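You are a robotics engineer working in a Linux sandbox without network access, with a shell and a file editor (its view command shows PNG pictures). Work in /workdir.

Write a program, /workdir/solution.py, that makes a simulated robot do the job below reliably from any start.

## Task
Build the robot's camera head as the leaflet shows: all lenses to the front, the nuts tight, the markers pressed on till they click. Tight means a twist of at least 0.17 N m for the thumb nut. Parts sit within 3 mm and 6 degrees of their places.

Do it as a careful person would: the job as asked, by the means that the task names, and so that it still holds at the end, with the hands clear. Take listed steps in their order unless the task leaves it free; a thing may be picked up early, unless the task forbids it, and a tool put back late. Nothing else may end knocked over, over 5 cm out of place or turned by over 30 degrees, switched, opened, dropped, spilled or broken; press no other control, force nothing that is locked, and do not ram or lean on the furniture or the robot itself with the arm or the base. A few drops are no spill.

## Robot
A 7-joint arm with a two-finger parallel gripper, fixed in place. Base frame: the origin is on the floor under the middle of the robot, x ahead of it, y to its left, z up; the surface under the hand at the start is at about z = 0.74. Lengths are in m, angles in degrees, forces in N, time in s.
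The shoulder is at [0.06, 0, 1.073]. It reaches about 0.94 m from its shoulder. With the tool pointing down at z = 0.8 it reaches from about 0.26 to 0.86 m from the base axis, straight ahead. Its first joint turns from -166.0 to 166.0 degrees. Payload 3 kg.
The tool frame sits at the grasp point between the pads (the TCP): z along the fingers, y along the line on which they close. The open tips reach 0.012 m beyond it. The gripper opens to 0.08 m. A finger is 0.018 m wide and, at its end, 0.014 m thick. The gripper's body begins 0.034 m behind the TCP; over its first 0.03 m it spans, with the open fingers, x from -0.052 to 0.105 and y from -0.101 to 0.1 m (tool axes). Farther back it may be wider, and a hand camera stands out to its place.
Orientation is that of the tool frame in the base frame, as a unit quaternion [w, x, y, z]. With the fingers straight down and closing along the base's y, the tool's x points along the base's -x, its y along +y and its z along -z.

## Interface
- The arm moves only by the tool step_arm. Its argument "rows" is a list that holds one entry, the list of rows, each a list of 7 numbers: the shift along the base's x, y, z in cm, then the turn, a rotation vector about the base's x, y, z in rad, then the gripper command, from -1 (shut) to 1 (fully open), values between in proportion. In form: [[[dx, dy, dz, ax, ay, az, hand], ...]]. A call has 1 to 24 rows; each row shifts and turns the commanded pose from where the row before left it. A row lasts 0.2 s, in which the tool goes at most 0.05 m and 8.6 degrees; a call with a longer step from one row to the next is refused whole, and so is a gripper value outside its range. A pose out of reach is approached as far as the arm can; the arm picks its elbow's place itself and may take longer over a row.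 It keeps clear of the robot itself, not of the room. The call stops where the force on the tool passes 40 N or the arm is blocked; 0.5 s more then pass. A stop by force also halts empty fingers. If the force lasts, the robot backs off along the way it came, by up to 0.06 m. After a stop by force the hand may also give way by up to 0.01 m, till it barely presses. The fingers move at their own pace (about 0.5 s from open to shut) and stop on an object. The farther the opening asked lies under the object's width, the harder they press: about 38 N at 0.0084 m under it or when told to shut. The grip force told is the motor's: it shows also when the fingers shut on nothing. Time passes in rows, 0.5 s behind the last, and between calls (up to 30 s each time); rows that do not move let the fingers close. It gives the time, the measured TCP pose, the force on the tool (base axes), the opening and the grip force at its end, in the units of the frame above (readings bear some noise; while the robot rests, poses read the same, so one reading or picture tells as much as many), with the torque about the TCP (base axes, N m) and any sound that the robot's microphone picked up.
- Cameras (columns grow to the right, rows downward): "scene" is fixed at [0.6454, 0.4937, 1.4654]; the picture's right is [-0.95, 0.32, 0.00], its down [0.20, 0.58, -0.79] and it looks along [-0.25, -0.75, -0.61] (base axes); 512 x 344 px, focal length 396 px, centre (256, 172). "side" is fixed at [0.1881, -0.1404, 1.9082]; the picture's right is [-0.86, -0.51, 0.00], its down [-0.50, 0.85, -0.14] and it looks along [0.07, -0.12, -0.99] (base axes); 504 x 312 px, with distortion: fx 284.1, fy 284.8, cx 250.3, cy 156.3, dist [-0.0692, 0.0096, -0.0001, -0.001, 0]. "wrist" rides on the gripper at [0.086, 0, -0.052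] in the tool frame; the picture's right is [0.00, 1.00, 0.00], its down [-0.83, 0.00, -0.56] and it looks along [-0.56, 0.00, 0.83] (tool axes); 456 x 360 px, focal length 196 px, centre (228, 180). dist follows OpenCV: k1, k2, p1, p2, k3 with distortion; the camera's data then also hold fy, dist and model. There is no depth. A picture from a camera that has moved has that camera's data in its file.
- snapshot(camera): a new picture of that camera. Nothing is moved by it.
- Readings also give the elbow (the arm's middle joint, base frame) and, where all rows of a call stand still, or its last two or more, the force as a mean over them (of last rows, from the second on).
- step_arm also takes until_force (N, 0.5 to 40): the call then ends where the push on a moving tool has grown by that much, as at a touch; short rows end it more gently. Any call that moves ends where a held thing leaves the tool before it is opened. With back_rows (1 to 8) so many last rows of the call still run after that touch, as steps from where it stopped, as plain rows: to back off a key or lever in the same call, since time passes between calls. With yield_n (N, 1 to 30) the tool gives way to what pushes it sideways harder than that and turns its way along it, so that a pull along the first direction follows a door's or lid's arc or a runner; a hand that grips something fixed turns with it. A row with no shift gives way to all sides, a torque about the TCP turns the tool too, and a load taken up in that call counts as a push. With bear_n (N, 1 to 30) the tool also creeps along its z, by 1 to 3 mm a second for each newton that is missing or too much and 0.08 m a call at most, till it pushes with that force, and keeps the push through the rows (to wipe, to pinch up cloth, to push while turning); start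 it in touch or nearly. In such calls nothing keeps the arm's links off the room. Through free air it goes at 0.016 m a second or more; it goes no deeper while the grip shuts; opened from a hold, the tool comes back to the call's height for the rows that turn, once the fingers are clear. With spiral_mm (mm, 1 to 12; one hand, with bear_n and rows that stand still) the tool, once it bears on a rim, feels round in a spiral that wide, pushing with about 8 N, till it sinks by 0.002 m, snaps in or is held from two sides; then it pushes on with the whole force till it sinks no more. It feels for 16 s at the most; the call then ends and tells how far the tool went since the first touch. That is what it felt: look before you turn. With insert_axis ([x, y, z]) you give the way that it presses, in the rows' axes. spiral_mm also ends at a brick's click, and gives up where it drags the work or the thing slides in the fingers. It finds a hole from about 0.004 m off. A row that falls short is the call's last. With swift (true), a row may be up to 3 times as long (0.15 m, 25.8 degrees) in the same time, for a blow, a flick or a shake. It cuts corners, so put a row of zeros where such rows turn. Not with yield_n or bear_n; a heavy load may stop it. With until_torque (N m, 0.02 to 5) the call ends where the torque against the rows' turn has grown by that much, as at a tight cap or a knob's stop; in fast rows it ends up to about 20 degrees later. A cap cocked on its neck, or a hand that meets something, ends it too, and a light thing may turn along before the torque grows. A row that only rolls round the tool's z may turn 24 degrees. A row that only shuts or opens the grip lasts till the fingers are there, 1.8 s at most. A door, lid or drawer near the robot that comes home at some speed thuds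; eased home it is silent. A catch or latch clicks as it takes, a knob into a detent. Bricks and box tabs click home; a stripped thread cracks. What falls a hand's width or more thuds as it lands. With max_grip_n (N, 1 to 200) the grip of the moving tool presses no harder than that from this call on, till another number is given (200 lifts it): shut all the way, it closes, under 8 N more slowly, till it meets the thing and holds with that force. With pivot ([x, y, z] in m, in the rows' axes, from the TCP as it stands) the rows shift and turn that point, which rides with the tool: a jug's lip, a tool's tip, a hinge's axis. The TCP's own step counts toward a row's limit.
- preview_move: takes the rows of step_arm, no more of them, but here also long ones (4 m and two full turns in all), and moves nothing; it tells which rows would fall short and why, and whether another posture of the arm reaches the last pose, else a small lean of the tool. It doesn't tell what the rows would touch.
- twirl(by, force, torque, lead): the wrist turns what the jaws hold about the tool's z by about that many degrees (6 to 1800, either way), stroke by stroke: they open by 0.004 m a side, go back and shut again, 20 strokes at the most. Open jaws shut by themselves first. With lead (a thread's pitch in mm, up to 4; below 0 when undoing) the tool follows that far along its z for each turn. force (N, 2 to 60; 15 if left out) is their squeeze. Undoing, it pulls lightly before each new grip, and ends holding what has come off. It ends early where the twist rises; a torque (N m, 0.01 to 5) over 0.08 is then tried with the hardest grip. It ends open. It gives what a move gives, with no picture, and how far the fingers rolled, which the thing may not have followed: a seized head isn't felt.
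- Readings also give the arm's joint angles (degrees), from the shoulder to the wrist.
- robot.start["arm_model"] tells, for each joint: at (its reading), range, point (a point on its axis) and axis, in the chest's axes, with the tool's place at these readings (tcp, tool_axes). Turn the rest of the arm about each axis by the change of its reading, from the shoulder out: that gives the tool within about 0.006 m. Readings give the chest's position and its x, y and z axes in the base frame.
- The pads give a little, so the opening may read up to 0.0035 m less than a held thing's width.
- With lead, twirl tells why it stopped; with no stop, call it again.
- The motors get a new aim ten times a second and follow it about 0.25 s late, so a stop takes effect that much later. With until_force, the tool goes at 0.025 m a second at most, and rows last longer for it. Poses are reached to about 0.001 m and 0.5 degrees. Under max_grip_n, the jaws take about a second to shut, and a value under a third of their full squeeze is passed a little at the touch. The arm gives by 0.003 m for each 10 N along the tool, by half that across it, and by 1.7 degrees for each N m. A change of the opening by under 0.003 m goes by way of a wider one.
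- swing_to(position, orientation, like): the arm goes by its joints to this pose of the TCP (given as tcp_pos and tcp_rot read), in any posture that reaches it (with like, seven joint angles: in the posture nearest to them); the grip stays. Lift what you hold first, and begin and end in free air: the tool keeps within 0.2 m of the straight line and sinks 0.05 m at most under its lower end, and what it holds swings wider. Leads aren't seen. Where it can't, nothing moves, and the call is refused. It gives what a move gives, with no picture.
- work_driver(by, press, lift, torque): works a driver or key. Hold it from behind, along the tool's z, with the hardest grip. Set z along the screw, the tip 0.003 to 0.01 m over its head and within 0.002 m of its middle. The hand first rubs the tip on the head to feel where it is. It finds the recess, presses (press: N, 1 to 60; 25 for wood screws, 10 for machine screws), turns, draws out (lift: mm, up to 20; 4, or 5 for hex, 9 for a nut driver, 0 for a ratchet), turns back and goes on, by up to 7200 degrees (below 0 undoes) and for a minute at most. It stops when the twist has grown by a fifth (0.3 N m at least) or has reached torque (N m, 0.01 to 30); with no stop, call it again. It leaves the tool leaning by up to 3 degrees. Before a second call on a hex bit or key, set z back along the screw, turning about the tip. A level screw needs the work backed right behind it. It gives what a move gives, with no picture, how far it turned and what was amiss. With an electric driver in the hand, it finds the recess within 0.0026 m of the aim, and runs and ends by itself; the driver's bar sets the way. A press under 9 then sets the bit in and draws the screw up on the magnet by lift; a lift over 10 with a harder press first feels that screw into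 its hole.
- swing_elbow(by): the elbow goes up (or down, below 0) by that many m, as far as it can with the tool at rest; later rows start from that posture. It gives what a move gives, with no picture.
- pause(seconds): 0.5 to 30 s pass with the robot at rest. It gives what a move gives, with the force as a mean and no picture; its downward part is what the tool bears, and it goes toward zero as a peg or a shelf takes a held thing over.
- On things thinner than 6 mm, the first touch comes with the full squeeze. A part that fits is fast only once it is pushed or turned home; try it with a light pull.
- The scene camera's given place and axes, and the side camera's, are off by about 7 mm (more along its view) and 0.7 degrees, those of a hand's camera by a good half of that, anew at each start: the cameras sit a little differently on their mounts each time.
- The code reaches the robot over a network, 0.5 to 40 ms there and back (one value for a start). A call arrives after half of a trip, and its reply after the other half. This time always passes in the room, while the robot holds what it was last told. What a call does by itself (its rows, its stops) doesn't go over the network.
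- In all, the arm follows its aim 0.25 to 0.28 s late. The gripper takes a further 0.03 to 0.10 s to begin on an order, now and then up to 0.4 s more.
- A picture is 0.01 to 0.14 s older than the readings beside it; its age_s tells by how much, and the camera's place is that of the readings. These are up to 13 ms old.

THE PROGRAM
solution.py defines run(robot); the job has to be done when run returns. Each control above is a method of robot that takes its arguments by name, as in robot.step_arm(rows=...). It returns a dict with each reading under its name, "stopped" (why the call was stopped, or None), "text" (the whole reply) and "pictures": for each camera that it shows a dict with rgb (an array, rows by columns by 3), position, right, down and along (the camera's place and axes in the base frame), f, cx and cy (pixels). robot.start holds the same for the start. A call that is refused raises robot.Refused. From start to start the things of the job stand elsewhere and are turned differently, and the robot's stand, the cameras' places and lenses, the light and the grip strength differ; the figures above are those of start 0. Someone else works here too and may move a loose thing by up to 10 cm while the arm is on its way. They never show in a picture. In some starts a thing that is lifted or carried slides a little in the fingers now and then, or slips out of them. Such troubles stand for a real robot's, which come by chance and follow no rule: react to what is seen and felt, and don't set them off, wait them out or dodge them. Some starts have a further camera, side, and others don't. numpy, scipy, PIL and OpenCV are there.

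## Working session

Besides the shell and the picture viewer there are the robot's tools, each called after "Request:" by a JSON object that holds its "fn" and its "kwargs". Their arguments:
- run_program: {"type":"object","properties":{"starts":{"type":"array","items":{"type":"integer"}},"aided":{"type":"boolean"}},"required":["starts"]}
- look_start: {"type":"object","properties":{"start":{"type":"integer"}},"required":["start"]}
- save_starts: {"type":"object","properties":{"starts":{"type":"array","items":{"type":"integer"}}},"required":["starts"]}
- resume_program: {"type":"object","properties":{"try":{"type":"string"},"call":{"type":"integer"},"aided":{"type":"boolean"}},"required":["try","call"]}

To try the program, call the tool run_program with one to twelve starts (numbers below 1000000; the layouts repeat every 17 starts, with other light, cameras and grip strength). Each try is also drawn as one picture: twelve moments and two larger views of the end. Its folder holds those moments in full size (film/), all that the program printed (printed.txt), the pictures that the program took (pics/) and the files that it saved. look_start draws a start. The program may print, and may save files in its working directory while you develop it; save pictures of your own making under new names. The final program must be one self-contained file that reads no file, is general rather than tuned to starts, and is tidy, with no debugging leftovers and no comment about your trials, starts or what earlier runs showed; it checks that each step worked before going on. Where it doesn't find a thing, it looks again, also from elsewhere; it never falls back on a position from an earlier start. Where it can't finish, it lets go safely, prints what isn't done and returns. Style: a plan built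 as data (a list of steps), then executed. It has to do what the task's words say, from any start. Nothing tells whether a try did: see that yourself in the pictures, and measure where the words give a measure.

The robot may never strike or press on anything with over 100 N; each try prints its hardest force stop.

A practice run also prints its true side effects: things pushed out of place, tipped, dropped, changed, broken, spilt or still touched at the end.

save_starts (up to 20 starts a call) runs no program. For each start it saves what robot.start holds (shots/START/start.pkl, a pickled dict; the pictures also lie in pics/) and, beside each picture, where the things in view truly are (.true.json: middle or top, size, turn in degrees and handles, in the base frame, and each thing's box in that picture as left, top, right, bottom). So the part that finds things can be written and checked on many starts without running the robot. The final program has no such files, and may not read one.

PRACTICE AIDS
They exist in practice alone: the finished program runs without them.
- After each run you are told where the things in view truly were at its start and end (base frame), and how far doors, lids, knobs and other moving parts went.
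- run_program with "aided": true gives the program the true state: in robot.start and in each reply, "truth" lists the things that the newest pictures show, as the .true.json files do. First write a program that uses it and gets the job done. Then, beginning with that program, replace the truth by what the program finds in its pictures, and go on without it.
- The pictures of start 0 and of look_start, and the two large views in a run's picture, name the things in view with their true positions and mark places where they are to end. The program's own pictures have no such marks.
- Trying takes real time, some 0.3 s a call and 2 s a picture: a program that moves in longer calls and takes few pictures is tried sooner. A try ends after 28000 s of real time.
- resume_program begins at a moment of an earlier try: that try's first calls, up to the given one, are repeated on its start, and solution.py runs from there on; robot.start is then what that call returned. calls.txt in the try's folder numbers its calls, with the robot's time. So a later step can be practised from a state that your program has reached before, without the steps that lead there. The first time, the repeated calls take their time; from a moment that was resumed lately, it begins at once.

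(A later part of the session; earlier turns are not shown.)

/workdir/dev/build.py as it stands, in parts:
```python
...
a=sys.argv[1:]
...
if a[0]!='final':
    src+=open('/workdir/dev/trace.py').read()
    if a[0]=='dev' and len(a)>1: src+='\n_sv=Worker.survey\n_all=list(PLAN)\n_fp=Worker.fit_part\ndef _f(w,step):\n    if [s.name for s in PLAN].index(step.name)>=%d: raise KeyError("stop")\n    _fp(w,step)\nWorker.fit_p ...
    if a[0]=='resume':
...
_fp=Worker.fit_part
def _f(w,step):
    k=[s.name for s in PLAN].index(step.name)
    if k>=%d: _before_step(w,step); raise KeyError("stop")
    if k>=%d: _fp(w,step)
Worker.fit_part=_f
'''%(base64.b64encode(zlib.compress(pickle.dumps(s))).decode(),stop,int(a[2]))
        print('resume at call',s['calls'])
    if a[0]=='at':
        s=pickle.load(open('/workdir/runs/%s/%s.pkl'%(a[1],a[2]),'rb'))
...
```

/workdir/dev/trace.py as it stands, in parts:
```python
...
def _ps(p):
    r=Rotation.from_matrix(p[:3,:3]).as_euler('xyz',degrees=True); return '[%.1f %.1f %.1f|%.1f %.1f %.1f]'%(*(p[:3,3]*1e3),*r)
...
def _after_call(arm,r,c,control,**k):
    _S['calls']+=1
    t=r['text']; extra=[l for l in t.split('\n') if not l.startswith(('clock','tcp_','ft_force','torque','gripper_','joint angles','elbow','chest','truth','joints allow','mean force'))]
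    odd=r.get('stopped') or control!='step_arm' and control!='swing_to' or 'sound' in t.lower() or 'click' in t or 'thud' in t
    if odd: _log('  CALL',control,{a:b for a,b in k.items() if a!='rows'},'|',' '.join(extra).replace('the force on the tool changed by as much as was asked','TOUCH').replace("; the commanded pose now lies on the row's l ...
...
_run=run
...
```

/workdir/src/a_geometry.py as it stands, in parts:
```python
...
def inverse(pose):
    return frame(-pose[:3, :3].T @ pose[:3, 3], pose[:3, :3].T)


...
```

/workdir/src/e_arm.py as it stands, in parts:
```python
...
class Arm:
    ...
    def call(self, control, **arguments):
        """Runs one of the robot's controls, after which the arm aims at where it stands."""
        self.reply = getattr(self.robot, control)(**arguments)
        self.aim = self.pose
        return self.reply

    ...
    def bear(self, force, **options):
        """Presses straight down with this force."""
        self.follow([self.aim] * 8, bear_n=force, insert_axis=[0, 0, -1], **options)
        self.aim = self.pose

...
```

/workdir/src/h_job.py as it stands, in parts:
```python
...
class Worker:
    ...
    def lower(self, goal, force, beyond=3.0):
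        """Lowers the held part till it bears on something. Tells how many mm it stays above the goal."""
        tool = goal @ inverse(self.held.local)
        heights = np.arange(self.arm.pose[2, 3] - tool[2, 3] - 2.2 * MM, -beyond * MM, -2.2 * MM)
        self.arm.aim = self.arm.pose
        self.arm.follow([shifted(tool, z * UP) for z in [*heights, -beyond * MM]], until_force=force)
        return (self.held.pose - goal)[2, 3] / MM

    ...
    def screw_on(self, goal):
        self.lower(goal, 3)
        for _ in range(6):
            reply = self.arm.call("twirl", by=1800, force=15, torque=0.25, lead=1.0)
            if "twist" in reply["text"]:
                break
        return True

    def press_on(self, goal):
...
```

Request:
{"fn": "run_program", "kwargs": {"starts": [1], "aided": true}}

```text
start 1: the program ran to its end; ended at 355 s after 216 calls; force stops 0; side effects: none; picture: runs/015_start1/film.png
truly, at the start (base frame, m): head base middle [0.534, 0.01, 0.793], turned 168.0 degrees; blue camera middle [0.565, 0.148, 0.756], turned -64.0 degrees; blue camera middle [0.53, 0.245, 0.756], turned -69.0 degrees; orange camera middle [0.625, 0.322, 0.757], turned 42.0 degrees; circuit board middle [0.333, 0.206, 0.751], turned 119.0 degrees; spacer middle [0.348, 0.313, 0.761], turned 132.0 degrees; spacer middle [0.499, 0.357, 0.761], turned 164.0 degrees; spacer middle [0.509, 0.143, 0.761], turned 87.0 degrees; spacer middle [0.674, 0.162, 0.761], turned -146.0 degrees; top plate middle [0.613, -0.293, 0.768], turned -107.0 degrees; depth sensor middle [0.569, -0.497, 0.753], turned -24.0 degrees; yellow lamp middle [0.384, -0.352, 0.755], turned -176.0 degrees; yellow lamp middle [0.365, -0.432, 0.755], turned -112.0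 degrees; thumb nut middle [0.427, -0.127, 0.747], turned 124.0 degrees; thumb nut middle [0.417, -0.215, 0.747], turned -80.0 degrees; thumb nut middle [0.421, -0.292, 0.747], turned -75.0 degrees
truly, at the end (base frame, m): head base middle [0.534, 0.01, 0.793], turned 169.0 degrees; blue camera middle [0.478, 0.048, 0.802], turned 168.0 degrees; blue camera middle [0.6, 0.024, 0.802], turned 169.0 degrees; orange camera middle [0.538, 0.029, 0.803], turned 169.0 degrees; circuit board middle [0.529, -0.018, 0.797], turned 169.0 degrees; spacer middle [0.422, -0.001, 0.807], turned -108.0 degrees; spacer middle [0.646, 0.021, 0.807], turned -60.0 degrees; spacer middle [0.434, 0.062, 0.807], turned -167.0 degrees; spacer middle [0.633, -0.043, 0.807], turned -18.0 degrees; top plate middle [0.534, 0.009, 0.836], turned 169.0 degrees; depth sensor middle [0.569, -0.497, 0.753], turned -24.0 degrees; yellow lamp middle [0.384, -0.352, 0.755], turned -176.0 degrees; yellow lamp middle [0.365, -0.432, 0.755], turned -112.0 degrees; thumb nut middle [0.427, -0.127, 0.747], turned 124.0 degrees; thumb nut middle [0.417, -0.215, 0.747], turned -80.0 degrees; thumb nut middle [0.421, -0.292, 0.747], turned -75.0 degrees
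l [-0.8 -0.1 35.6|-179.9 0.0 158.6] hold [0.6 -0.3 -0.0|-0.5 -1.0 0.1]
 189  312.2   match spacer [51] q 0.95 e 80 d [-0.6 0.5 0.1|0.4 1.0 -0.0] 
 189  312.2   match base [51] q 0.78 e 156 d [0.4 -0.2 0.0|0.0 0.0 0.1] 
 191  314.9   CALL step_arm {'until_force': 4} | stopped in row 4: TOUCH F [0.4, -0.9, 0.5] T [-0.02, 0.0, 0.02] z 881.1 w 14.4
 191  314.9   lower short 59.00 F [0.4, -0.9, 0.5] off [0.6 0.7 59.0|-0.1 0.0 0.1]
 192  321.9   CALL step_arm {'bear_n': 8, 'insert_axis': [0, 0, -1], 'spiral_mm': 4} | the tool went since the first touch: [-0.0003, 0.0012, -0.0591] stopped in row 8: it sank and bears again, or is held from two sides F [0.3, 0.7, -0.3] T [-0.02, 0.0, -0.01] z 822.0 w 14.4
 193  322.9   CALL step_arm {'until_force': 4} | stopped in row 2: TOUCH F [-0.9, 0.5, 0.2] T [0.03, -0.02, 0.01] z 822.1 w 14.4
 193  322.9   lower short -0.00 F [-0.9, 0.5, 0.2] off [0.9 -0.4 -0.0|-0.0 0.1 -0.0]
 196  325.6   match base [52] q 0.73 e 165 d [-0.0 0.4 0.0|0.0 0.0 -0.2] 
done: back right spacer
 196  325.6 STEP 8 top plate
 199  330.3   match top plate [53] q 0.85 e 278 d [0.1 0.1 0.0|0.0 0.0 0.1] 
 199  330.3   match top plate [53] q 0.85 e 278 d [0.0 0.0 0.0|0.0 0.0 0.0] 
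 199  330.3   match top plate [53] q 0.48 e 98 d [-0.0 0.0 0.0|0.0 0.0 0.0] 
 202  336.6   match top plate [54] q 0.81 e 303 d [-0.1 0.0 0.0|0.0 0.0 -0.0] 
 206  340.4   match top plate [55] q 0.59 e 199 d [0.3 0.6 0.0|0.0 0.0 0.4] 
 206  340.4   match top plate [55] q 0.65 e 253 d [0.3 -0.0 0.6|-0.1 -0.0 -0.0] 
 207  341.9   picked top plate cost 5 lean 0 w 53.9 local [0.8 0.1 8.1|179.9 -0.1 -0.1] hold [-0.3 0.0 -0.6|0.1 0.0 0.0]
 210  347.0   match top plate [56] q 0.65 e 225 d [-0.1 0.2 0.1|-0.2 0.1 -0.2] 
 210  347.0   match base [56] q 0.80 e 25 d [-1.0 0.6 0.0|0.0 0.0 -0.2] 
 213  352.4   CALL step_arm {'until_force': 4} | stopped in row 11: TOUCH F [0.1, 0.4, -2.3] T [0.0, -0.03, 0.06] z 837.0 w 53.9
 213  352.4   lower short 0.40 F [0.1, 0.4, -2.3] off [0.6 0.1 0.4|-0.1 0.1 0.1]
 216  355.1   match base [57] q 0.73 e 46 d [0.9 -0.8 0.0|0.0 0.0 0.2] 
done: top plate
Traceback (most recent call last):
  File "solution.py", line 1559, in run
    try: _run(robot)
         ~~~~^^^^^^^
  File "solution.py", line 1495, in run
    worker.fit_part(step)
    ~~~~~~~~~~~~~~~^^^^^^
  File "solution.py", line 1566, in _f
    if [s.name for s in PLAN].index(step.name)>=9: raise KeyError("stop")
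                                                   ^^^^^^^^^^^^^^^^^^^^^^
KeyError: 'stop'
```

```bash
cd /workdir && grep -v "^       " runs/015_start1/printed.txt | grep -v "TOUCH\|^done" | sed 's/the tool went since the first touch//; s/-0\.0\b/0/g; s/\b0\.0\b/0/g; s/: it sank and bears again, or is held from two sides/ SANK/' | cut -c6-170 | head -100
```

```text
  53.8   match tray [19] q 0.85 e 232 d [-0.1 0.7 0|0 0 0.1] 
  53.8 SURVEY table 740.50 corr [3.0 -0.9 1.6|-0.1 0.1 0.2]
  53.8 STEP 0 left blue camera
  61.8   match blue camera [20] q 0.85 e 164 d [-0.4 0.1 0|0 0 -0.4] 
  65.7   match blue camera [21] q 0.76 e 172 d [-0.2 -0.4 0|0 0 -0.1] 
  65.7   match blue camera [21] q 0.79 e 186 d [-0.7 0.2 -0.4|0.3 0.8 -0.4] 
  67.1   picked blue camera cost 7 lean 0 w 55.5 local [-0.4 -11.1 24.6|180.0 0 0.1] hold [0.7 -0.2 0.4|-0.3 -0.8 0.4]
  74.2   match blue camera [22] q 0.76 e 168 d [0.3 0.4 -0.1|0.4 -0.6 -0.2] 
  74.2   match base [22] q 0.75 e 237 d [0 0 0|0 0 -0.1] 
  77.3   lower short 0.96 F [-0.3, -0.2, 1.2] off [-0.1 -0.4 1.0|0.2 0.4 -0.2]
  80.0   match base [23] q 0.73 e 329 d [-0.1 0.2 0|0 0 0] 
  80.0 STEP 1 orange camera
  87.3   match orange camera [24] q 0.92 e 147 d [-0.4 -0.9 0|0 0 0.4] 
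  87.3   match orange camera [24] q 0.92 e 147 d [0 0 0|0 0 0] 
  87.3   match orange camera [24] q 0.40 e 3 d [0.2 0.3 0|0 0 -4.3] 
  87.3   match orange camera [24] q 0.54 e 71 d [0 0.1 0|0 0 0.1] 
  87.3   match orange camera [24] q 0.39 e 1 d [-0.2 -0.2 0|0 0 -4.4] 
  92.8   match orange camera [25] q 0.86 e 127 d [0 0.2 0|0 0 0.4] 
  96.1   match orange camera [26] q 0.58 e 121 d [-1.2 -0.4 0|0 0 -0.6] 
  96.1   match orange camera [26] q 0.64 e 143 d [0 0.5 0|2.3 0 0.1] 
  97.5   picked orange camera cost 3 lean 0 w 35.5 local [-0.6 0.2 28.2|180.0 0.3 90.9] hold [0 -0.5 0|-2.3 0 -0.1]
 106.0   match orange camera [27] q 0.55 e 137 d [0.1 0.6 -0.1|1.4 0 0.3] 
 106.0   match base [27] q 0.78 e 197 d [0.3 0 0|0 0 0] 
 109.2   lower short 0.10 F [0.7, 0, 1.2] off [-0.6 -0.7 0.1|0.3 0.3 -0.3]
 111.9   match base [28] q 0.80 e 197 d [-0.4 -0.1 0|0 0 0] 
 111.9 STEP 2 right blue camera
 121.5   match blue camera [29] q 0.85 e 127 d [0.1 -0.8 0|0 0 -0.1] 
 125.2   match blue camera [30] q 0.79 e 115 d [-0.1 -0.6 0|0 0 1.0] 
 125.2   match blue camera [30] q 0.80 e 119 d [0 -0.2 -0.1|0.2 0.1 -0.3] 
 126.7   picked blue camera cost 16 lean 12 w 29.4 local [7.2 0.3 26.5|-167.9 0.3 89.0] hold [0 0.2 0.1|-0.2 -0.1 0.3]
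 134.2   match blue camera [31] q 0.77 e 114 d [0.1 0.6 0.3|0.2 0.1 -0.4] 
 134.2   match base [31] q 0.65 e 132 d [0.1 -0.3 0|0 0 0.2] 
 137.1   lower short 3.31 F [-1.6, 1.3, 0.2] off [-0.5 -0.2 3.3|0.3 -0.2 0]
 143.9   CALL step_arm {'bear_n': 8, 'insert_axis': [0, 0, -1], 'spiral_mm': 4} | : [-0.0014, -0.0001, -0.0024] stopped in row 8 SANK F [0.3, 0.8, 0.2] T [0.06, -0.0
 144.9   lower short 0.30 F [0.6, 0.1, 0.2] off [0.6 -0.6 0.3|-0.1 0.1 0.4]
 147.6   match base [32] q 0.66 e 95 d [0 0.7 0|0 0 0] 
 147.6 STEP 3 circuit board
 155.5   match circuit board [33] q 0.66 e 253 d [-0.2 -0.8 0|0 0 0] 
 158.8   match circuit board [34] q 0.60 e 207 d [0.2 0.4 0|0 0 0.1] 
 158.8   match circuit board [34] q 0.61 e 213 d [0 0.1 -0.1|0.9 -0.1 0.1] 
 160.2   picked circuit board cost 7 lean 0 w 30.9 local [0 -0.1 23.8|-179.7 -0.1 89.9] hold [0 -0.1 0.1|-0.9 0.1 -0.1]
 166.9   match circuit board [35] q 0.52 e 178 d [0 0.2 -0.3|1.0 0.1 -0.1] 
 166.9   match base [35] q 0.75 e 63 d [-0.2 0 0|0 0 0] 
 169.8   lower short 10.00 F [0.7, 0.1, -0.6] off [0.1 -0.7 10.0|0 -0.2 -0.3]
 188.7   lower short -1.20 F [-0.2, -0.1, 1.9] off [-0.2 -0.4 -1.2|-0.2 -0.6 2.4]
 191.4   match base [36] q 0.71 e 92 d [0.1 0.4 0|0 0 0.5] 
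 191.4 STEP 4 front left spacer
 197.9   match spacer [37] q 0.86 e 81 d [0 0.2 0|0 0 9.2] 
 201.8   match spacer [38] q 0.78 e 51 d [0 0.5 0|0 0 -2.4] 
 201.8   match spacer [38] q 0.79 e 54 d [-0.1 -0.5 -0.1|-1.2 -0.1 0] 
 203.2   picked spacer cost 2 lean 0 w 13.5 local [-0.3 0.1 35.0|179.7 -0.2 -87.5] hold [0.1 0.5 0.1|1.2 0.1 0]
 209.3   match spacer [39] q 0.94 e 76 d [0.2 -0.1 0|-1.4 -0.1 0] 
 209.3   match base [39] q 0.64 e 74 d [0.3 -0.6 0|0 0 0.3] 
 213.2   lower short 48.00 F [-0.1, -0.6, -0.3] off [0.2 0.7 48.0|0 0 0]
 219.8   CALL step_arm {'bear_n': 8, 'insert_axis': [0, 0, -1], 'spiral_mm': 4} | : [-0.0004, -0.0006, -0.0481] stopped in row 8 SANK F [0.8, -0.3, -0.6] T [0.04, 0.
 220.7   lower short -0.00 F [-0.1, -0.7, 0.6] off [-0.4 0.5 0|-0.1 0.1 -0.1]
 223.4   match base [40] q 0.54 e 51 d [0 0.2 0|0 0 0.2] 
 223.4 STEP 5 back left spacer
 233.2   match spacer [41] q 0.93 e 92 d [0 0.4 0|0 0 -11.2] 
 236.7   match spacer [42] q 0.83 e 60 d [-0.7 0.5 0|0 0 -0.2] 
 236.7   match spacer [42] q 0.85 e 66 d [-0.3 -0.5 0.1|-0.6 0.5 0] 
 238.1   picked spacer cost 2 lean 0 w 13.6 local [0.1 0.2 35.6|179.9 -0.2 -119.8] hold [0.3 0.5 -0.1|0.6 -0.5 -0.1]
 244.2   match spacer [43] q 0.89 e 72 d [-0.4 -0.4 0|-0.5 0.2 0.1] 
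 244.2   match base [43] q 0.78 e 57 d [0.5 -0.1 0|0 0 -0.5] 
 252.9   lower short 0.00 F [-0.4, -0.4, 0.8] off [-0.2 0.5 0|0.2 0 -0.2]
 255.6   match base [44] q 0.67 e 36 d [0.1 -0.3 0|0 0 -0.1] 
 255.6 STEP 6 front right spacer
 268.0   match spacer [45] q 0.89 e 85 d [0.1 -0.6 0|0 0 7.5] 
 271.6   match spacer [46] q 0.91 e 73 d [0 -0.3 0|0 0 12.3] 
 271.6   match spacer [46] q 0.91 e 73 d [0 0.1 -0.2|0.9 0 0] 
 273.0   picked spacer cost 4 lean 0 w 13.5 local [0.2 -0.1 36.1|180.0 0 92.8] hold [0 -0.1 0.2|-0.9 0 0]
 278.1   match spacer [47] q 0.95 e 81 d [-0.1 -0.1 -0.3|1.2 0 0] 
 278.1   match base [47] q 0.73 e 85 d [-1.3 0.2 0|0 0 0.4] 
 280.9   lower short 58.70 F [-0.6, 0.6, 0.9] off [-0.6 0 58.7|0.1 0.4 0.3]
 289.6   CALL step_arm {'bear_n': 8, 'insert_axis': [0, 0, -1], 'spiral_mm': 4} | : [-0.0005, 0.0008, -0.048] stopped in row 8 SANK F [0.6, 0, 2.0] T [0.04, 0.04, 0.
 290.5   lower short -0.10 F [0.7, -0.1, -1.1] off [0.1 -0.2 -0.1|-0.1 0.5 0.4]
 293.2   match base [48] q 0.67 e 78 d [0 0.1 0|0 0 0.1] 
 293.2 STEP 7 back right spacer
 297.7   SWING True [347.6 312.6 871.8|180.0 0 162.8] [ 47.   2.   0. 152.   0.  26.  65.] [ 26.   2.  21. 152.  -2.  26.  66.]
 300.7   match spacer [49] q 0.85 e 77 d [0.9 0.1 0|0 0 14.9] 
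 304.4   match spacer [50] q 0.79 e 53 d [0.6 0.3 0|0 0 21.3] 
 304.4   match spacer [50] q 0.81 e 57 d [-0.6 0.3 0.1|0.5 1.0 0] 
 305.8   picked spacer cost 6 lean 0 w 14.4 local [-0.8 -0.1 35.6|-179.9 0 158.6] hold [0.6 -0.3 0|-0.5 -1.0 0.1]
 312.2   match spacer [51] q 0.95 e 80 d [-0.6 0.5 0.1|0.4 1.0 0] 
 312.2   match base [51] q 0.78 e 156 d [0.4 -0.2 0|0 0 0.1] 
 314.9   lower short 59.00 F [0.4, -0.9, 0.5] off [0.6 0.7 59.0|-0.1 0 0.1]
 321.9   CALL step_arm {'bear_n': 8, 'insert_axis': [0, 0, -1], 'spiral_mm': 4} | : [-0.0003, 0.0012, -0.0591] stopped in row 8 SANK F [0.3, 0.7, -0.3] T [-0.02, 0, 
 322.9   lower short -0.00 F [-0.9, 0.5, 0.2] off [0.9 -0.4 0|0 0.1 0]
 325.6   match base [52] q 0.73 e 165 d [0 0.4 0|0 0 -0.2] 
 325.6 STEP 8 top plate
 330.3   match top plate [53] q 0.85 e 278 d [0.1 0.1 0|0 0 0.1] 
 330.3   match top plate [53] q 0.85 e 278 d [0 0 0|0 0 0] 
 330.3   match top plate [53] q 0.48 e 98 d [0 0 0|0 0 0] 
 336.6   match top plate [54] q 0.81 e 303 d [-0.1 0 0|0 0 0] 
 340.4   match top plate [55] q 0.59 e 199 d [0.3 0.6 0|0 0 0.4] 
 340.4   match top plate [55] q 0.65 e 253 d [0.3 0 0.6|-0.1 0 0] 
 341.9   picked top plate cost 5 lean 0 w 53.9 local [0.8 0.1 8.1|179.9 -0.1 -0.1] hold [-0.3 0 -0.6|0.1 0 0]
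 347.0   match top plate [56] q 0.65 e 225 d [-0.1 0.2 0.1|-0.2 0.1 -0.2] 
 347.0   match base [56] q 0.80 e 25 d [-1.0 0.6 0|0 0 -0.2] 
 352.4   lower short 0.40 F [0.1, 0.4, -2.3] off [0.6 0.1 0.4|-0.1 0.1 0.1]
```

View /workdir/runs/015_start1/film.png

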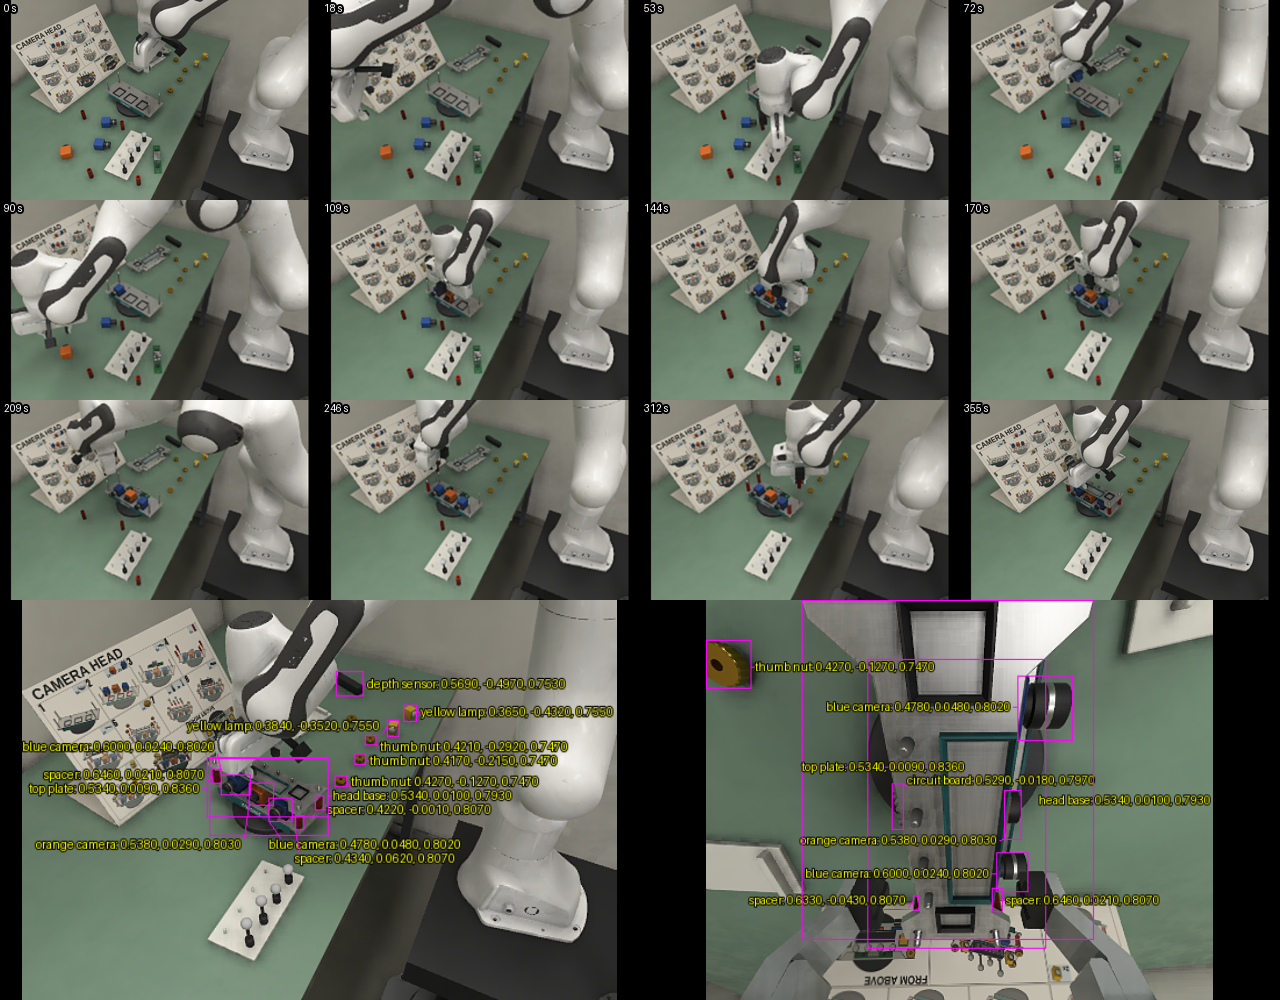

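```bash
cd /workdir && grep -A1 "lower short 10.00" runs/015_start1/printed.txt | cut -c1-500; python - <<'E'
def sub(f,a,b):
    s=open(f).read(); assert s.count(a)==1,(f,a,s.count(a)); open(f,'w').write(s.replace(a,b))
sub('src/h_job.py','''        self.lower(goal, 3)
        for _ in range(6):
            reply = self.arm.call("twirl", by=1800, force=15, torque=0.25, lead=1.0)
            if "twist" in reply["text"]:
                break
        return True
''','''        if self.lower(goal, 3) > 10:
            self.arm.bear(6, spiral_mm=3)
        for _ in range(4):
            reply = self.arm.call("twirl", by=720, force=15, torque=0.25, lead=1.0)
            print(_ps(inverse(goal) @ self.held.pose), self.arm.joints, reply["stopped"], [k for k in reply][-4:])
            if reply["stopped"]:
                break
        return True
''')
E
python dev/build.py resume 015_start1 9 10
```

```text
 116  169.8   lower short 10.00 F [0.7, 0.1, -0.6] off [0.1 -0.7 10.0|0.0 -0.2 -0.3]
 118  188.7   CALL step_arm {'until_force': 4} | stopped in row 1: TOUCH F [-0.2, -0.1, 1.9] T [-0.02, -0.01, -0.03] z 809.1 w 31.0Traceback (most recent call last):
  File "/workdir/dev/build.py", line 10, in <module>
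    s=pickle.load(open('/workdir/runs/%s/step_%02d.pkl'%(a[1],int(a[2])),'rb')); stop=int(a[3]) if len(a)>3 else 99
                  ~~~~^^^^^^^^^^^^^^^^^^^^^^^^^^^^^^^^^^^^^^^^^^^^^^^^^^^^^^^^
FileNotFoundError: [Errno 2] No such file or directory: '/workdir/runs/015_start1/step_09.pkl'
```

Request:
{"fn": "resume_program", "kwargs": {"try": "015_start1", "call": 216, "aided": true}}

```text
start 1: the program ran to its end; ended at 355 s after 0 calls; force stops 0; side effects: none; picture: runs/016_start1/film.png
truly, at the start (base frame, m): head base middle [0.534, 0.01, 0.793], turned 168.0 degrees; blue camera middle [0.565, 0.148, 0.756], turned -64.0 degrees; blue camera middle [0.53, 0.245, 0.756], turned -69.0 degrees; orange camera middle [0.625, 0.322, 0.757], turned 42.0 degrees; circuit board middle [0.333, 0.206, 0.751], turned 119.0 degrees; spacer middle [0.348, 0.313, 0.761], turned 132.0 degrees; spacer middle [0.499, 0.357, 0.761], turned 164.0 degrees; spacer middle [0.509, 0.143, 0.761], turned 87.0 degrees; spacer middle [0.674, 0.162, 0.761], turned -146.0 degrees; top plate middle [0.613, -0.293, 0.768], turned -107.0 degrees; depth sensor middle [0.569, -0.497, 0.753], turned -24.0 degrees; yellow lamp middle [0.384, -0.352, 0.755], turned -176.0 degrees; yellow lamp middle [0.365, -0.432, 0.755], turned -112.0 degrees; thumb nut middle [0.427, -0.127, 0.747], turned 124.0 degrees; thumb nut middle [0.417, -0.215, 0.747], turned -80.0 degrees; thumb nut middle [0.421, -0.292, 0.747], turned -75.0 degrees
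truly, at the end (base frame, m): head base middle [0.534, 0.01, 0.793], turned 169.0 degrees; blue camera middle [0.478, 0.048, 0.802], turned 168.0 degrees; blue camera middle [0.6, 0.024, 0.802], turned 169.0 degrees; orange camera middle [0.538, 0.029, 0.803], turned 169.0 degrees; circuit board middle [0.529, -0.018, 0.797], turned 169.0 degrees; spacer middle [0.422, -0.001, 0.807], turned -108.0 degrees; spacer middle [0.646, 0.021, 0.807], turned -60.0 degrees; spacer middle [0.434, 0.062, 0.807], turned -167.0 degrees; spacer middle [0.633, -0.043, 0.807], turned -18.0 degrees; top plate middle [0.534, 0.009, 0.836], turned 169.0 degrees; depth sensor middle [0.569, -0.497, 0.753], turned -24.0 degrees; yellow lamp middle [0.384, -0.352, 0.755], turned -176.0 degrees; yellow lamp middle [0.365, -0.432, 0.755], turned -112.0 degrees; thumb nut middle [0.427, -0.127, 0.747], turned 124.0 degrees; thumb nut middle [0.417, -0.215, 0.747], turned -80.0 degrees; thumb nut middle [0.421, -0.292, 0.747], turned -75.0 degrees
Traceback (most recent call last):
  File "solution.py", line 1559, in run
    try: _run(robot)
         ~~~~^^^^^^^
  File "solution.py", line 1491, in run
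    worker = Worker(robot)
  File "solution.py", line 1521, in g
    r=f(self,*a,**k)
  File "solution.py", line 1186, in __init__
    self.bench = Bench(self.arm)
                 ~~~~~^^^^^^^^^^
  File "solution.py", line 1072, in __init__
    self.outline = cv2.convexHull(table_places(View(arm.robot.start["pictures"]["scene"]), self.table))
                                                    ~~~~~~~~~~~~~~~~~~~~~~~~~~~^^^^^^^^^
KeyError: 'scene'
```

```bash
cd /workdir && head -3 runs/014_start1/calls.txt | cut -c1-150; tail -2 runs/014_start1/calls.txt | cut -c1-150; sed -i 's/>=%d: raise KeyError("stop")/>=%d: _before_step(w,step); raise KeyError("stop")/' dev/build.py && cp runs/015_start1/look_057.pkl runs/015_start1/step_09.pkl && python - <<'E'
s=open('dev/trace.py').read()
s=s.replace("    try: _run(robot)\n","    try: _run(robot)\n    except KeyError as e: print('KeyError',e) if e.args==('stop',) else _tb.print_exc(file=__import__('sys').stdout)\n")
s=s.replace("or 'thud' in t","or 'thud' in t or 'bear_n' in k")
open('dev/trace.py','w').write(s)
E
python dev/build.py resume 015_start1 9 10
```

```text
1 1.6 s swing_to
2 1.7 s snapshot
3 3.1 s swing_to
126 175.1 s step_arm
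127 175.2 s snapshot
resume at call 216
1576 lines
```

Request:
{"fn": "resume_program", "kwargs": {"try": "015_start1", "call": 216, "aided": true}}

```text
start 1: the program ran to its end; ended at 531 s after 20 calls; force stops 0; side effects: none; picture: runs/017_start1/film.png
truly, at the start (base frame, m): head base middle [0.534, 0.01, 0.793], turned 168.0 degrees; blue camera middle [0.565, 0.148, 0.756], turned -64.0 degrees; blue camera middle [0.53, 0.245, 0.756], turned -69.0 degrees; orange camera middle [0.625, 0.322, 0.757], turned 42.0 degrees; circuit board middle [0.333, 0.206, 0.751], turned 119.0 degrees; spacer middle [0.348, 0.313, 0.761], turned 132.0 degrees; spacer middle [0.499, 0.357, 0.761], turned 164.0 degrees; spacer middle [0.509, 0.143, 0.761], turned 87.0 degrees; spacer middle [0.674, 0.162, 0.761], turned -146.0 degrees; top plate middle [0.613, -0.293, 0.768], turned -107.0 degrees; depth sensor middle [0.569, -0.497, 0.753], turned -24.0 degrees; yellow lamp middle [0.384, -0.352, 0.755], turned -176.0 degrees; yellow lamp middle [0.365, -0.432, 0.755], turned -112.0 degrees; thumb nut middle [0.427, -0.127, 0.747], turned 124.0 degrees; thumb nut middle [0.417, -0.215, 0.747], turned -80.0 degrees; thumb nut middle [0.421, -0.292, 0.747], turned -75.0 degrees
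truly, at the end (base frame, m): head base middle [0.534, 0.01, 0.793], turned 169.0 degrees; blue camera middle [0.478, 0.048, 0.802], turned 168.0 degrees; blue camera middle [0.6, 0.025, 0.802], turned 169.0 degrees; orange camera middle [0.538, 0.029, 0.803], turned 169.0 degrees; circuit board middle [0.529, -0.018, 0.797], turned 169.0 degrees; spacer middle [0.422, -0.001, 0.807], turned -108.0 degrees; spacer middle [0.646, 0.021, 0.807], turned -60.0 degrees; spacer middle [0.435, 0.062, 0.807], turned -167.0 degrees; top plate middle [0.534, 0.009, 0.836], turned 169.0 degrees; depth sensor middle [0.569, -0.497, 0.753], turned -24.0 degrees; yellow lamp middle [0.384, -0.352, 0.755], turned -176.0 degrees; yellow lamp middle [0.365, -0.432, 0.755], turned -112.0 degrees; thumb nut middle [0.427, -0.127, 0.747], turned 124.0 degrees; thumb nut middle [0.646, 0.02, 0.841], turned 37.0 degrees; thumb nut middle [0.421, -0.292, 0.747], turned -75.0 degrees; thumb nut middle [0.493, -0.35, 0.747], turned -97.0 degrees
e camera
done: circuit board
done: front left spacer
done: back left spacer
done: front right spacer
done: back right spacer
done: top plate
 216  355.1 STEP 9 front left thumb nut
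 217  357.3   SWING True [417.2 -214.6 872.5|-180.0 0.0 -165.7] [-31.   1.   0. 153.   0.  26. -45.] [-14.   1. -17. 153.   0.  26. -46.]
 219  361.0   match thumb nut [1] q 0.88 e 73 d [-0.2 -0.1 0.0|0.0 0.0 0.9] 
 223  364.3   match thumb nut [2] q 0.85 e 62 d [0.9 -0.2 0.0|0.0 0.0 -1.1] 
 223  364.3   match thumb nut [2] q 0.87 e 64 d [-0.8 -0.2 0.5|0.1 -0.4 -0.0] 
 224  365.7   picked thumb nut cost 4 lean 0 w 23.0 local [-0.5 -0.0 18.4|-179.8 -0.0 -164.0] hold [0.8 0.2 -0.5|-0.1 0.4 0.0]
 227  370.7   match thumb nut [3] q 0.91 e 67 d [-0.9 -0.1 0.6|-0.0 0.0 -0.0] 
 227  370.7   match top plate [3] q 0.88 e 99 d [1.5 0.2 0.0|0.0 0.0 0.1] 
 229  373.5   CALL step_arm {'until_force': 3} | stopped in row 4: TOUCH F [-0.2, -0.8, -0.4] T [0.03, -0.02, -0.02] z 863.9 w 23.0
 229  373.5   lower short 11.00 F [-0.2, -0.8, -0.4] off [0.1 0.9 11.0|-0.0 0.0 -0.3]
 230  378.2   CALL step_arm {'bear_n': 6, 'insert_axis': [0, 0, -1], 'spiral_mm': 3} | the tool went since the first touch: [0.0, 0.0025, -0.0052] stopped in row 8: it sank and bears again, or is held from two sides F [0.3, -0.4, 0.9] T [0.03, -0.02, -0.01] z 858.8 w 22.9
 231  419.0   CALL twirl {'by': 720, 'force': 15, 'torque': 0.25, 'lead': 1.0} | fingers rolled: 720.0 strokes: 5 F [-0.8, -0.2, 0.1] T [-0.01, 0.0, 0.01] z 856.1 w 37.3
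[-0.5 -1.1 3.2|0.4 -0.1 179.5] [ 15.8  25.3 -13.8 119.5  10.1  36.   21. ] None ['fingers rolled', 'strokes', 'truth', 'pictures']
 232  468.8   CALL twirl {'by': 720, 'force': 15, 'torque': 0.25, 'lead': 1.0} | fingers rolled: 720.0 strokes: 6 F [-1.0, -0.1, 0.6] T [0.0, 0.01, -0.02] z 854.2 w 37.5
[-0.2 -1.3 1.3|0.5 -0.6 178.8] [ 16.3  25.4 -14.2 119.9  10.1  35.1  21.8] None ['fingers rolled', 'strokes', 'truth', 'pictures']
 233  528.0   CALL twirl {'by': 720, 'force': 15, 'torque': 0.25, 'lead': 1.0} | fingers rolled: 693.0 strokes: 7 stopped: the twist at the wrist rose to the torque asked for F [-0.8, -0.1, -0.4] T [0.01, -0.03, 0.0] z 852.9 w 36.9
[-0.0 -1.1 0.0|-0.1 -0.0 -139.2] [  8.5  25.1  -6.4 119.6   4.   35.4 -16. ] the twist at the wrist rose to the torque asked for ['fingers rolled', 'strokes', 'truth', 'pictures']
 236  530.7   match top plate [4] q 0.84 e 590 d [-1.2 -0.2 0.0|0.0 0.0 -0.1] 
done: front left thumb nut
 236  530.7 STEP 10 back left thumb nut
KeyError 'stop'
```

```bash
cd /workdir && cat > dev/p.sh <<'E'
#!/bin/bash
# p.sh [run-number] [egrep pattern] : compact printed.txt
d=$(ls -d /workdir/runs/${1:-}* | tail -1)
grep -v "^       " $d/printed.txt | grep -v "until_force.*TOUCH F\|^done" | grep -E "${2:-.}" | sed "s/the tool went since the first touch/went/; s/-0\.0\b/0/g; s/\b0\.0\b/0/g; s/: it sank and bears again, or is held from two sides/ SANK/; s/'insert_axis': \[0, 0, -1\], //; s/  */ /g" | cut -c1-${3:-260}
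E
chmod +x dev/p.sh; dev/p.sh 017 . 600
```

```text
 216 355.1 STEP 9 front left thumb nut
 217 357.3 SWING True [417.2 -214.6 872.5|-180.0 0 -165.7] [-31. 1. 0. 153. 0. 26. -45.] [-14. 1. -17. 153. 0. 26. -46.]
 219 361.0 match thumb nut [1] q 0.88 e 73 d [-0.2 -0.1 0|0 0 0.9] 
 223 364.3 match thumb nut [2] q 0.85 e 62 d [0.9 -0.2 0|0 0 -1.1] 
 223 364.3 match thumb nut [2] q 0.87 e 64 d [-0.8 -0.2 0.5|0.1 -0.4 0] 
 224 365.7 picked thumb nut cost 4 lean 0 w 23.0 local [-0.5 0 18.4|-179.8 0 -164.0] hold [0.8 0.2 -0.5|-0.1 0.4 0]
 227 370.7 match thumb nut [3] q 0.91 e 67 d [-0.9 -0.1 0.6|0 0 0] 
 227 370.7 match top plate [3] q 0.88 e 99 d [1.5 0.2 0|0 0 0.1] 
 229 373.5 lower short 11.00 F [-0.2, -0.8, -0.4] off [0.1 0.9 11.0|0 0 -0.3]
 230 378.2 CALL step_arm {'bear_n': 6, 'spiral_mm': 3} | went: [0, 0.0025, -0.0052] stopped in row 8 SANK F [0.3, -0.4, 0.9] T [0.03, -0.02, -0.01] z 858.8 w 22.9
 231 419.0 CALL twirl {'by': 720, 'force': 15, 'torque': 0.25, 'lead': 1.0} | fingers rolled: 720.0 strokes: 5 F [-0.8, -0.2, 0.1] T [-0.01, 0, 0.01] z 856.1 w 37.3
[-0.5 -1.1 3.2|0.4 -0.1 179.5] [ 15.8 25.3 -13.8 119.5 10.1 36. 21. ] None ['fingers rolled', 'strokes', 'truth', 'pictures']
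 232 468.8 CALL twirl {'by': 720, 'force': 15, 'torque': 0.25, 'lead': 1.0} | fingers rolled: 720.0 strokes: 6 F [-1.0, -0.1, 0.6] T [0, 0.01, -0.02] z 854.2 w 37.5
[-0.2 -1.3 1.3|0.5 -0.6 178.8] [ 16.3 25.4 -14.2 119.9 10.1 35.1 21.8] None ['fingers rolled', 'strokes', 'truth', 'pictures']
 233 528.0 CALL twirl {'by': 720, 'force': 15, 'torque': 0.25, 'lead': 1.0} | fingers rolled: 693.0 strokes: 7 stopped: the twist at the wrist rose to the torque asked for F [-0.8, -0.1, -0.4] T [0.01, -0.03, 0] z 852.9 w 36.9
[0 -1.1 0|-0.1 0 -139.2] [ 8.5 25.1 -6.4 119.6 4. 35.4 -16. ] the twist at the wrist rose to the torque asked for ['fingers rolled', 'strokes', 'truth', 'pictures']
 236 530.7 match top plate [4] q 0.84 e 590 d [-1.2 -0.2 0|0 0 -0.1] 
 236 530.7 STEP 10 back left thumb nut
KeyError 'stop'
```

```bash
cd /workdir && sed -i 's/by=720, force=15/by=1440, force=15/' src/h_job.py && python - <<'E'
s=open('dev/build.py').read()
s=s.replace("    if k>=%d: _fp(w,step)\n","    if k>=%d: _fp(w,step)\nimport builtins as _bi_\ndef print(*a,**k):\n    if a[:1]!=('done:',): _bi_.print(*a,**k)\n")
open('dev/build.py','w').write(s)
E
python dev/build.py resume 017_start1 10
```

```text
resume at call 236
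1579 lines
```

Request:
{"fn": "resume_program", "kwargs": {"try": "017_start1", "call": 236, "aided": true}}

```text
start 1: the program ran to its end; ended at 1130 s after 97 calls; force stops 0; side effects: ch marker3 is still touched; picture: runs/018_start1/film.png
truly, at the start (base frame, m): head base middle [0.534, 0.01, 0.793], turned 168.0 degrees; blue camera middle [0.565, 0.148, 0.756], turned -64.0 degrees; blue camera middle [0.53, 0.245, 0.756], turned -69.0 degrees; orange camera middle [0.625, 0.322, 0.757], turned 42.0 degrees; circuit board middle [0.333, 0.206, 0.751], turned 119.0 degrees; spacer middle [0.348, 0.313, 0.761], turned 132.0 degrees; spacer middle [0.499, 0.357, 0.761], turned 164.0 degrees; spacer middle [0.509, 0.143, 0.761], turned 87.0 degrees; spacer middle [0.674, 0.162, 0.761], turned -146.0 degrees; top plate middle [0.613, -0.293, 0.768], turned -107.0 degrees; depth sensor middle [0.569, -0.497, 0.753], turned -24.0 degrees; yellow lamp middle [0.384, -0.352, 0.755], turned -176.0 degrees; yellow lamp middle [0.365, -0.432, 0.755], turned -112.0 degrees; thumb nut middle [0.427, -0.127, 0.747], turned 124.0 degrees; thumb nut middle [0.417, -0.215, 0.747], turned -80.0 degrees; thumb nut middle [0.421, -0.292, 0.747], turned -75.0 degrees
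truly, at the end (base frame, m): head base middle [0.533, 0.01, 0.793], turned 169.0 degrees; blue camera middle [0.478, 0.048, 0.802], turned 168.0 degrees; blue camera middle [0.599, 0.025, 0.802], turned 169.0 degrees; orange camera middle [0.538, 0.029, 0.803], turned 169.0 degrees; circuit board middle [0.528, -0.018, 0.797], turned 169.0 degrees; spacer middle [0.421, -0.001, 0.807], turned -108.0 degrees; spacer middle [0.646, 0.021, 0.807], turned -60.0 degrees; spacer middle [0.434, 0.062, 0.807], turned -167.0 degrees; spacer middle [0.633, -0.043, 0.807], turned -18.0 degrees; top plate middle [0.533, 0.009, 0.836], turned 169.0 degrees; depth sensor middle [0.569, -0.497, 0.753], turned -24.0 degrees; yellow lamp middle [0.384, -0.352, 0.755], turned -176.0 degrees; yellow lamp middle [0.365, -0.432, 0.755], turned -112.0 degrees; thumb nut middle [0.633, -0.043, 0.841], turned -86.0 degrees; thumb nut middle [0.645, 0.02, 0.841], turned 38.0 degrees; thumb nut middle [0.434, 0.063, 0.841], turned 64.0 degrees
[15] q 0.41 e 27 d [-0.9 0.1 0.8|-0.0 0.4 0.0] 
 306 1091.3   match top plate [15] q 0.74 e 176 d [0.2 -0.5 0.0|0.0 0.0 0.0] 
 308 1096.1   CALL step_arm {'until_force': 25} | heard: snap stopped in row 12: TOUCH F [-0.8, -0.3, 0.4] T [0.03, -0.06, 0.01] z 874.4 w 16.4
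 308 1096.1   lower short 0.76 F [-0.8, -0.3, 0.4] off [-1.1 -0.2 0.8|-0.0 -0.2 -0.3]
 311 1098.8   match top plate [16] q 0.72 e 122 d [0.2 0.2 0.0|0.0 0.0 -0.0] 
 311 1098.8 STEP 14 right short marker
 314 1105.2   match short marker [17] q 0.68 e 84 d [0.4 0.1 0.0|0.0 0.0 0.6] 
 318 1108.5   match short marker [18] q 0.57 e 82 d [0.3 -0.7 0.0|0.0 0.0 -1.2] 
 318 1108.5   match short marker [18] q 0.62 e 93 d [0.1 0.3 -0.1|1.0 0.0 0.0] 
 319 1110.0   picked short marker cost 0 lean 0 w 16.6 local [-0.5 0.3 38.7|-180.0 -0.2 166.2] hold [-0.1 -0.3 0.1|-1.0 -0.0 -0.0]
 323 1116.2   match short marker [19] q 0.45 e 30 d [-0.0 0.4 0.1|0.2 -0.2 0.0] 
 323 1116.2   match top plate [19] q 0.70 e 71 d [-0.0 -0.5 0.0|0.0 0.0 0.0] 
 325 1120.2   CALL step_arm {'until_force': 25} | stopped in row 10: TOUCH F [-0.6, 1.1, 1.0] T [0.06, -0.01, 0.02] z 880.9 w 16.6
 325 1120.2   lower short 7.70 F [-0.6, 1.1, 1.0] off [-4.2 -0.8 7.7|-0.5 0.2 -0.3]
 328 1122.5   match short marker [20] q 0.32 e 7 d [4.2 0.6 0.5|-0.9 -5.2 0.2] 
 328 1122.5   match top plate [20] q 0.68 e 17 d [-1.7 0.1 0.0|0.0 0.0 0.1] 
 330 1126.9   CALL step_arm {'until_force': 25} | stopped in row 11: TOUCH F [2.0, 1.0, 2.2] T [0.02, -0.08, -0.02] z 876.7 w 16.7
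 330 1126.9   lower short 3.83 F [2.0, 1.0, 2.2] off [-4.9 -5.3 3.8|-0.7 1.0 -0.4]
 333 1129.5   match short marker [21] q 0.18 e -24 d [-1.4 0.2 1.9|0.4 1.4 0.0] 
 333 1129.5   match top plate [21] q 0.00 e -0 d [0.0 0.0 0.0|0.0 0.0 -0.0] 
 333 1129.5 MISHAP the top plate is not to be seen
Traceback (most recent call last):
  File "solution.py", line 1561, in run
    try: _run(robot)
         ~~~~^^^^^^^
  File "solution.py", line 1497, in run
    worker.fit_part(step)
    ~~~~~~~~~~~~~~~^^^^^^
  File "solution.py", line 1574, in _f
    if k>=10: _fp(w,step)
              ~~~^^^^^^^^
  File "solution.py", line 1523, in g
    r=f(self,*a,**k)
  File "solution.py", line 1455, in fit_part
    goal = self.line_up(step, host, goal)
  File "solution.py", line 1414, in line_up
    if self.follow(host, view):
       ~~~~~~~~~~~^^^^^^^^^^^^
  File "solution.py", line 1318, in follow
    raise Mishap(f"the {kind.name} is not to be seen")
<run_path>.Mishap: the top plate is not to be seen
```

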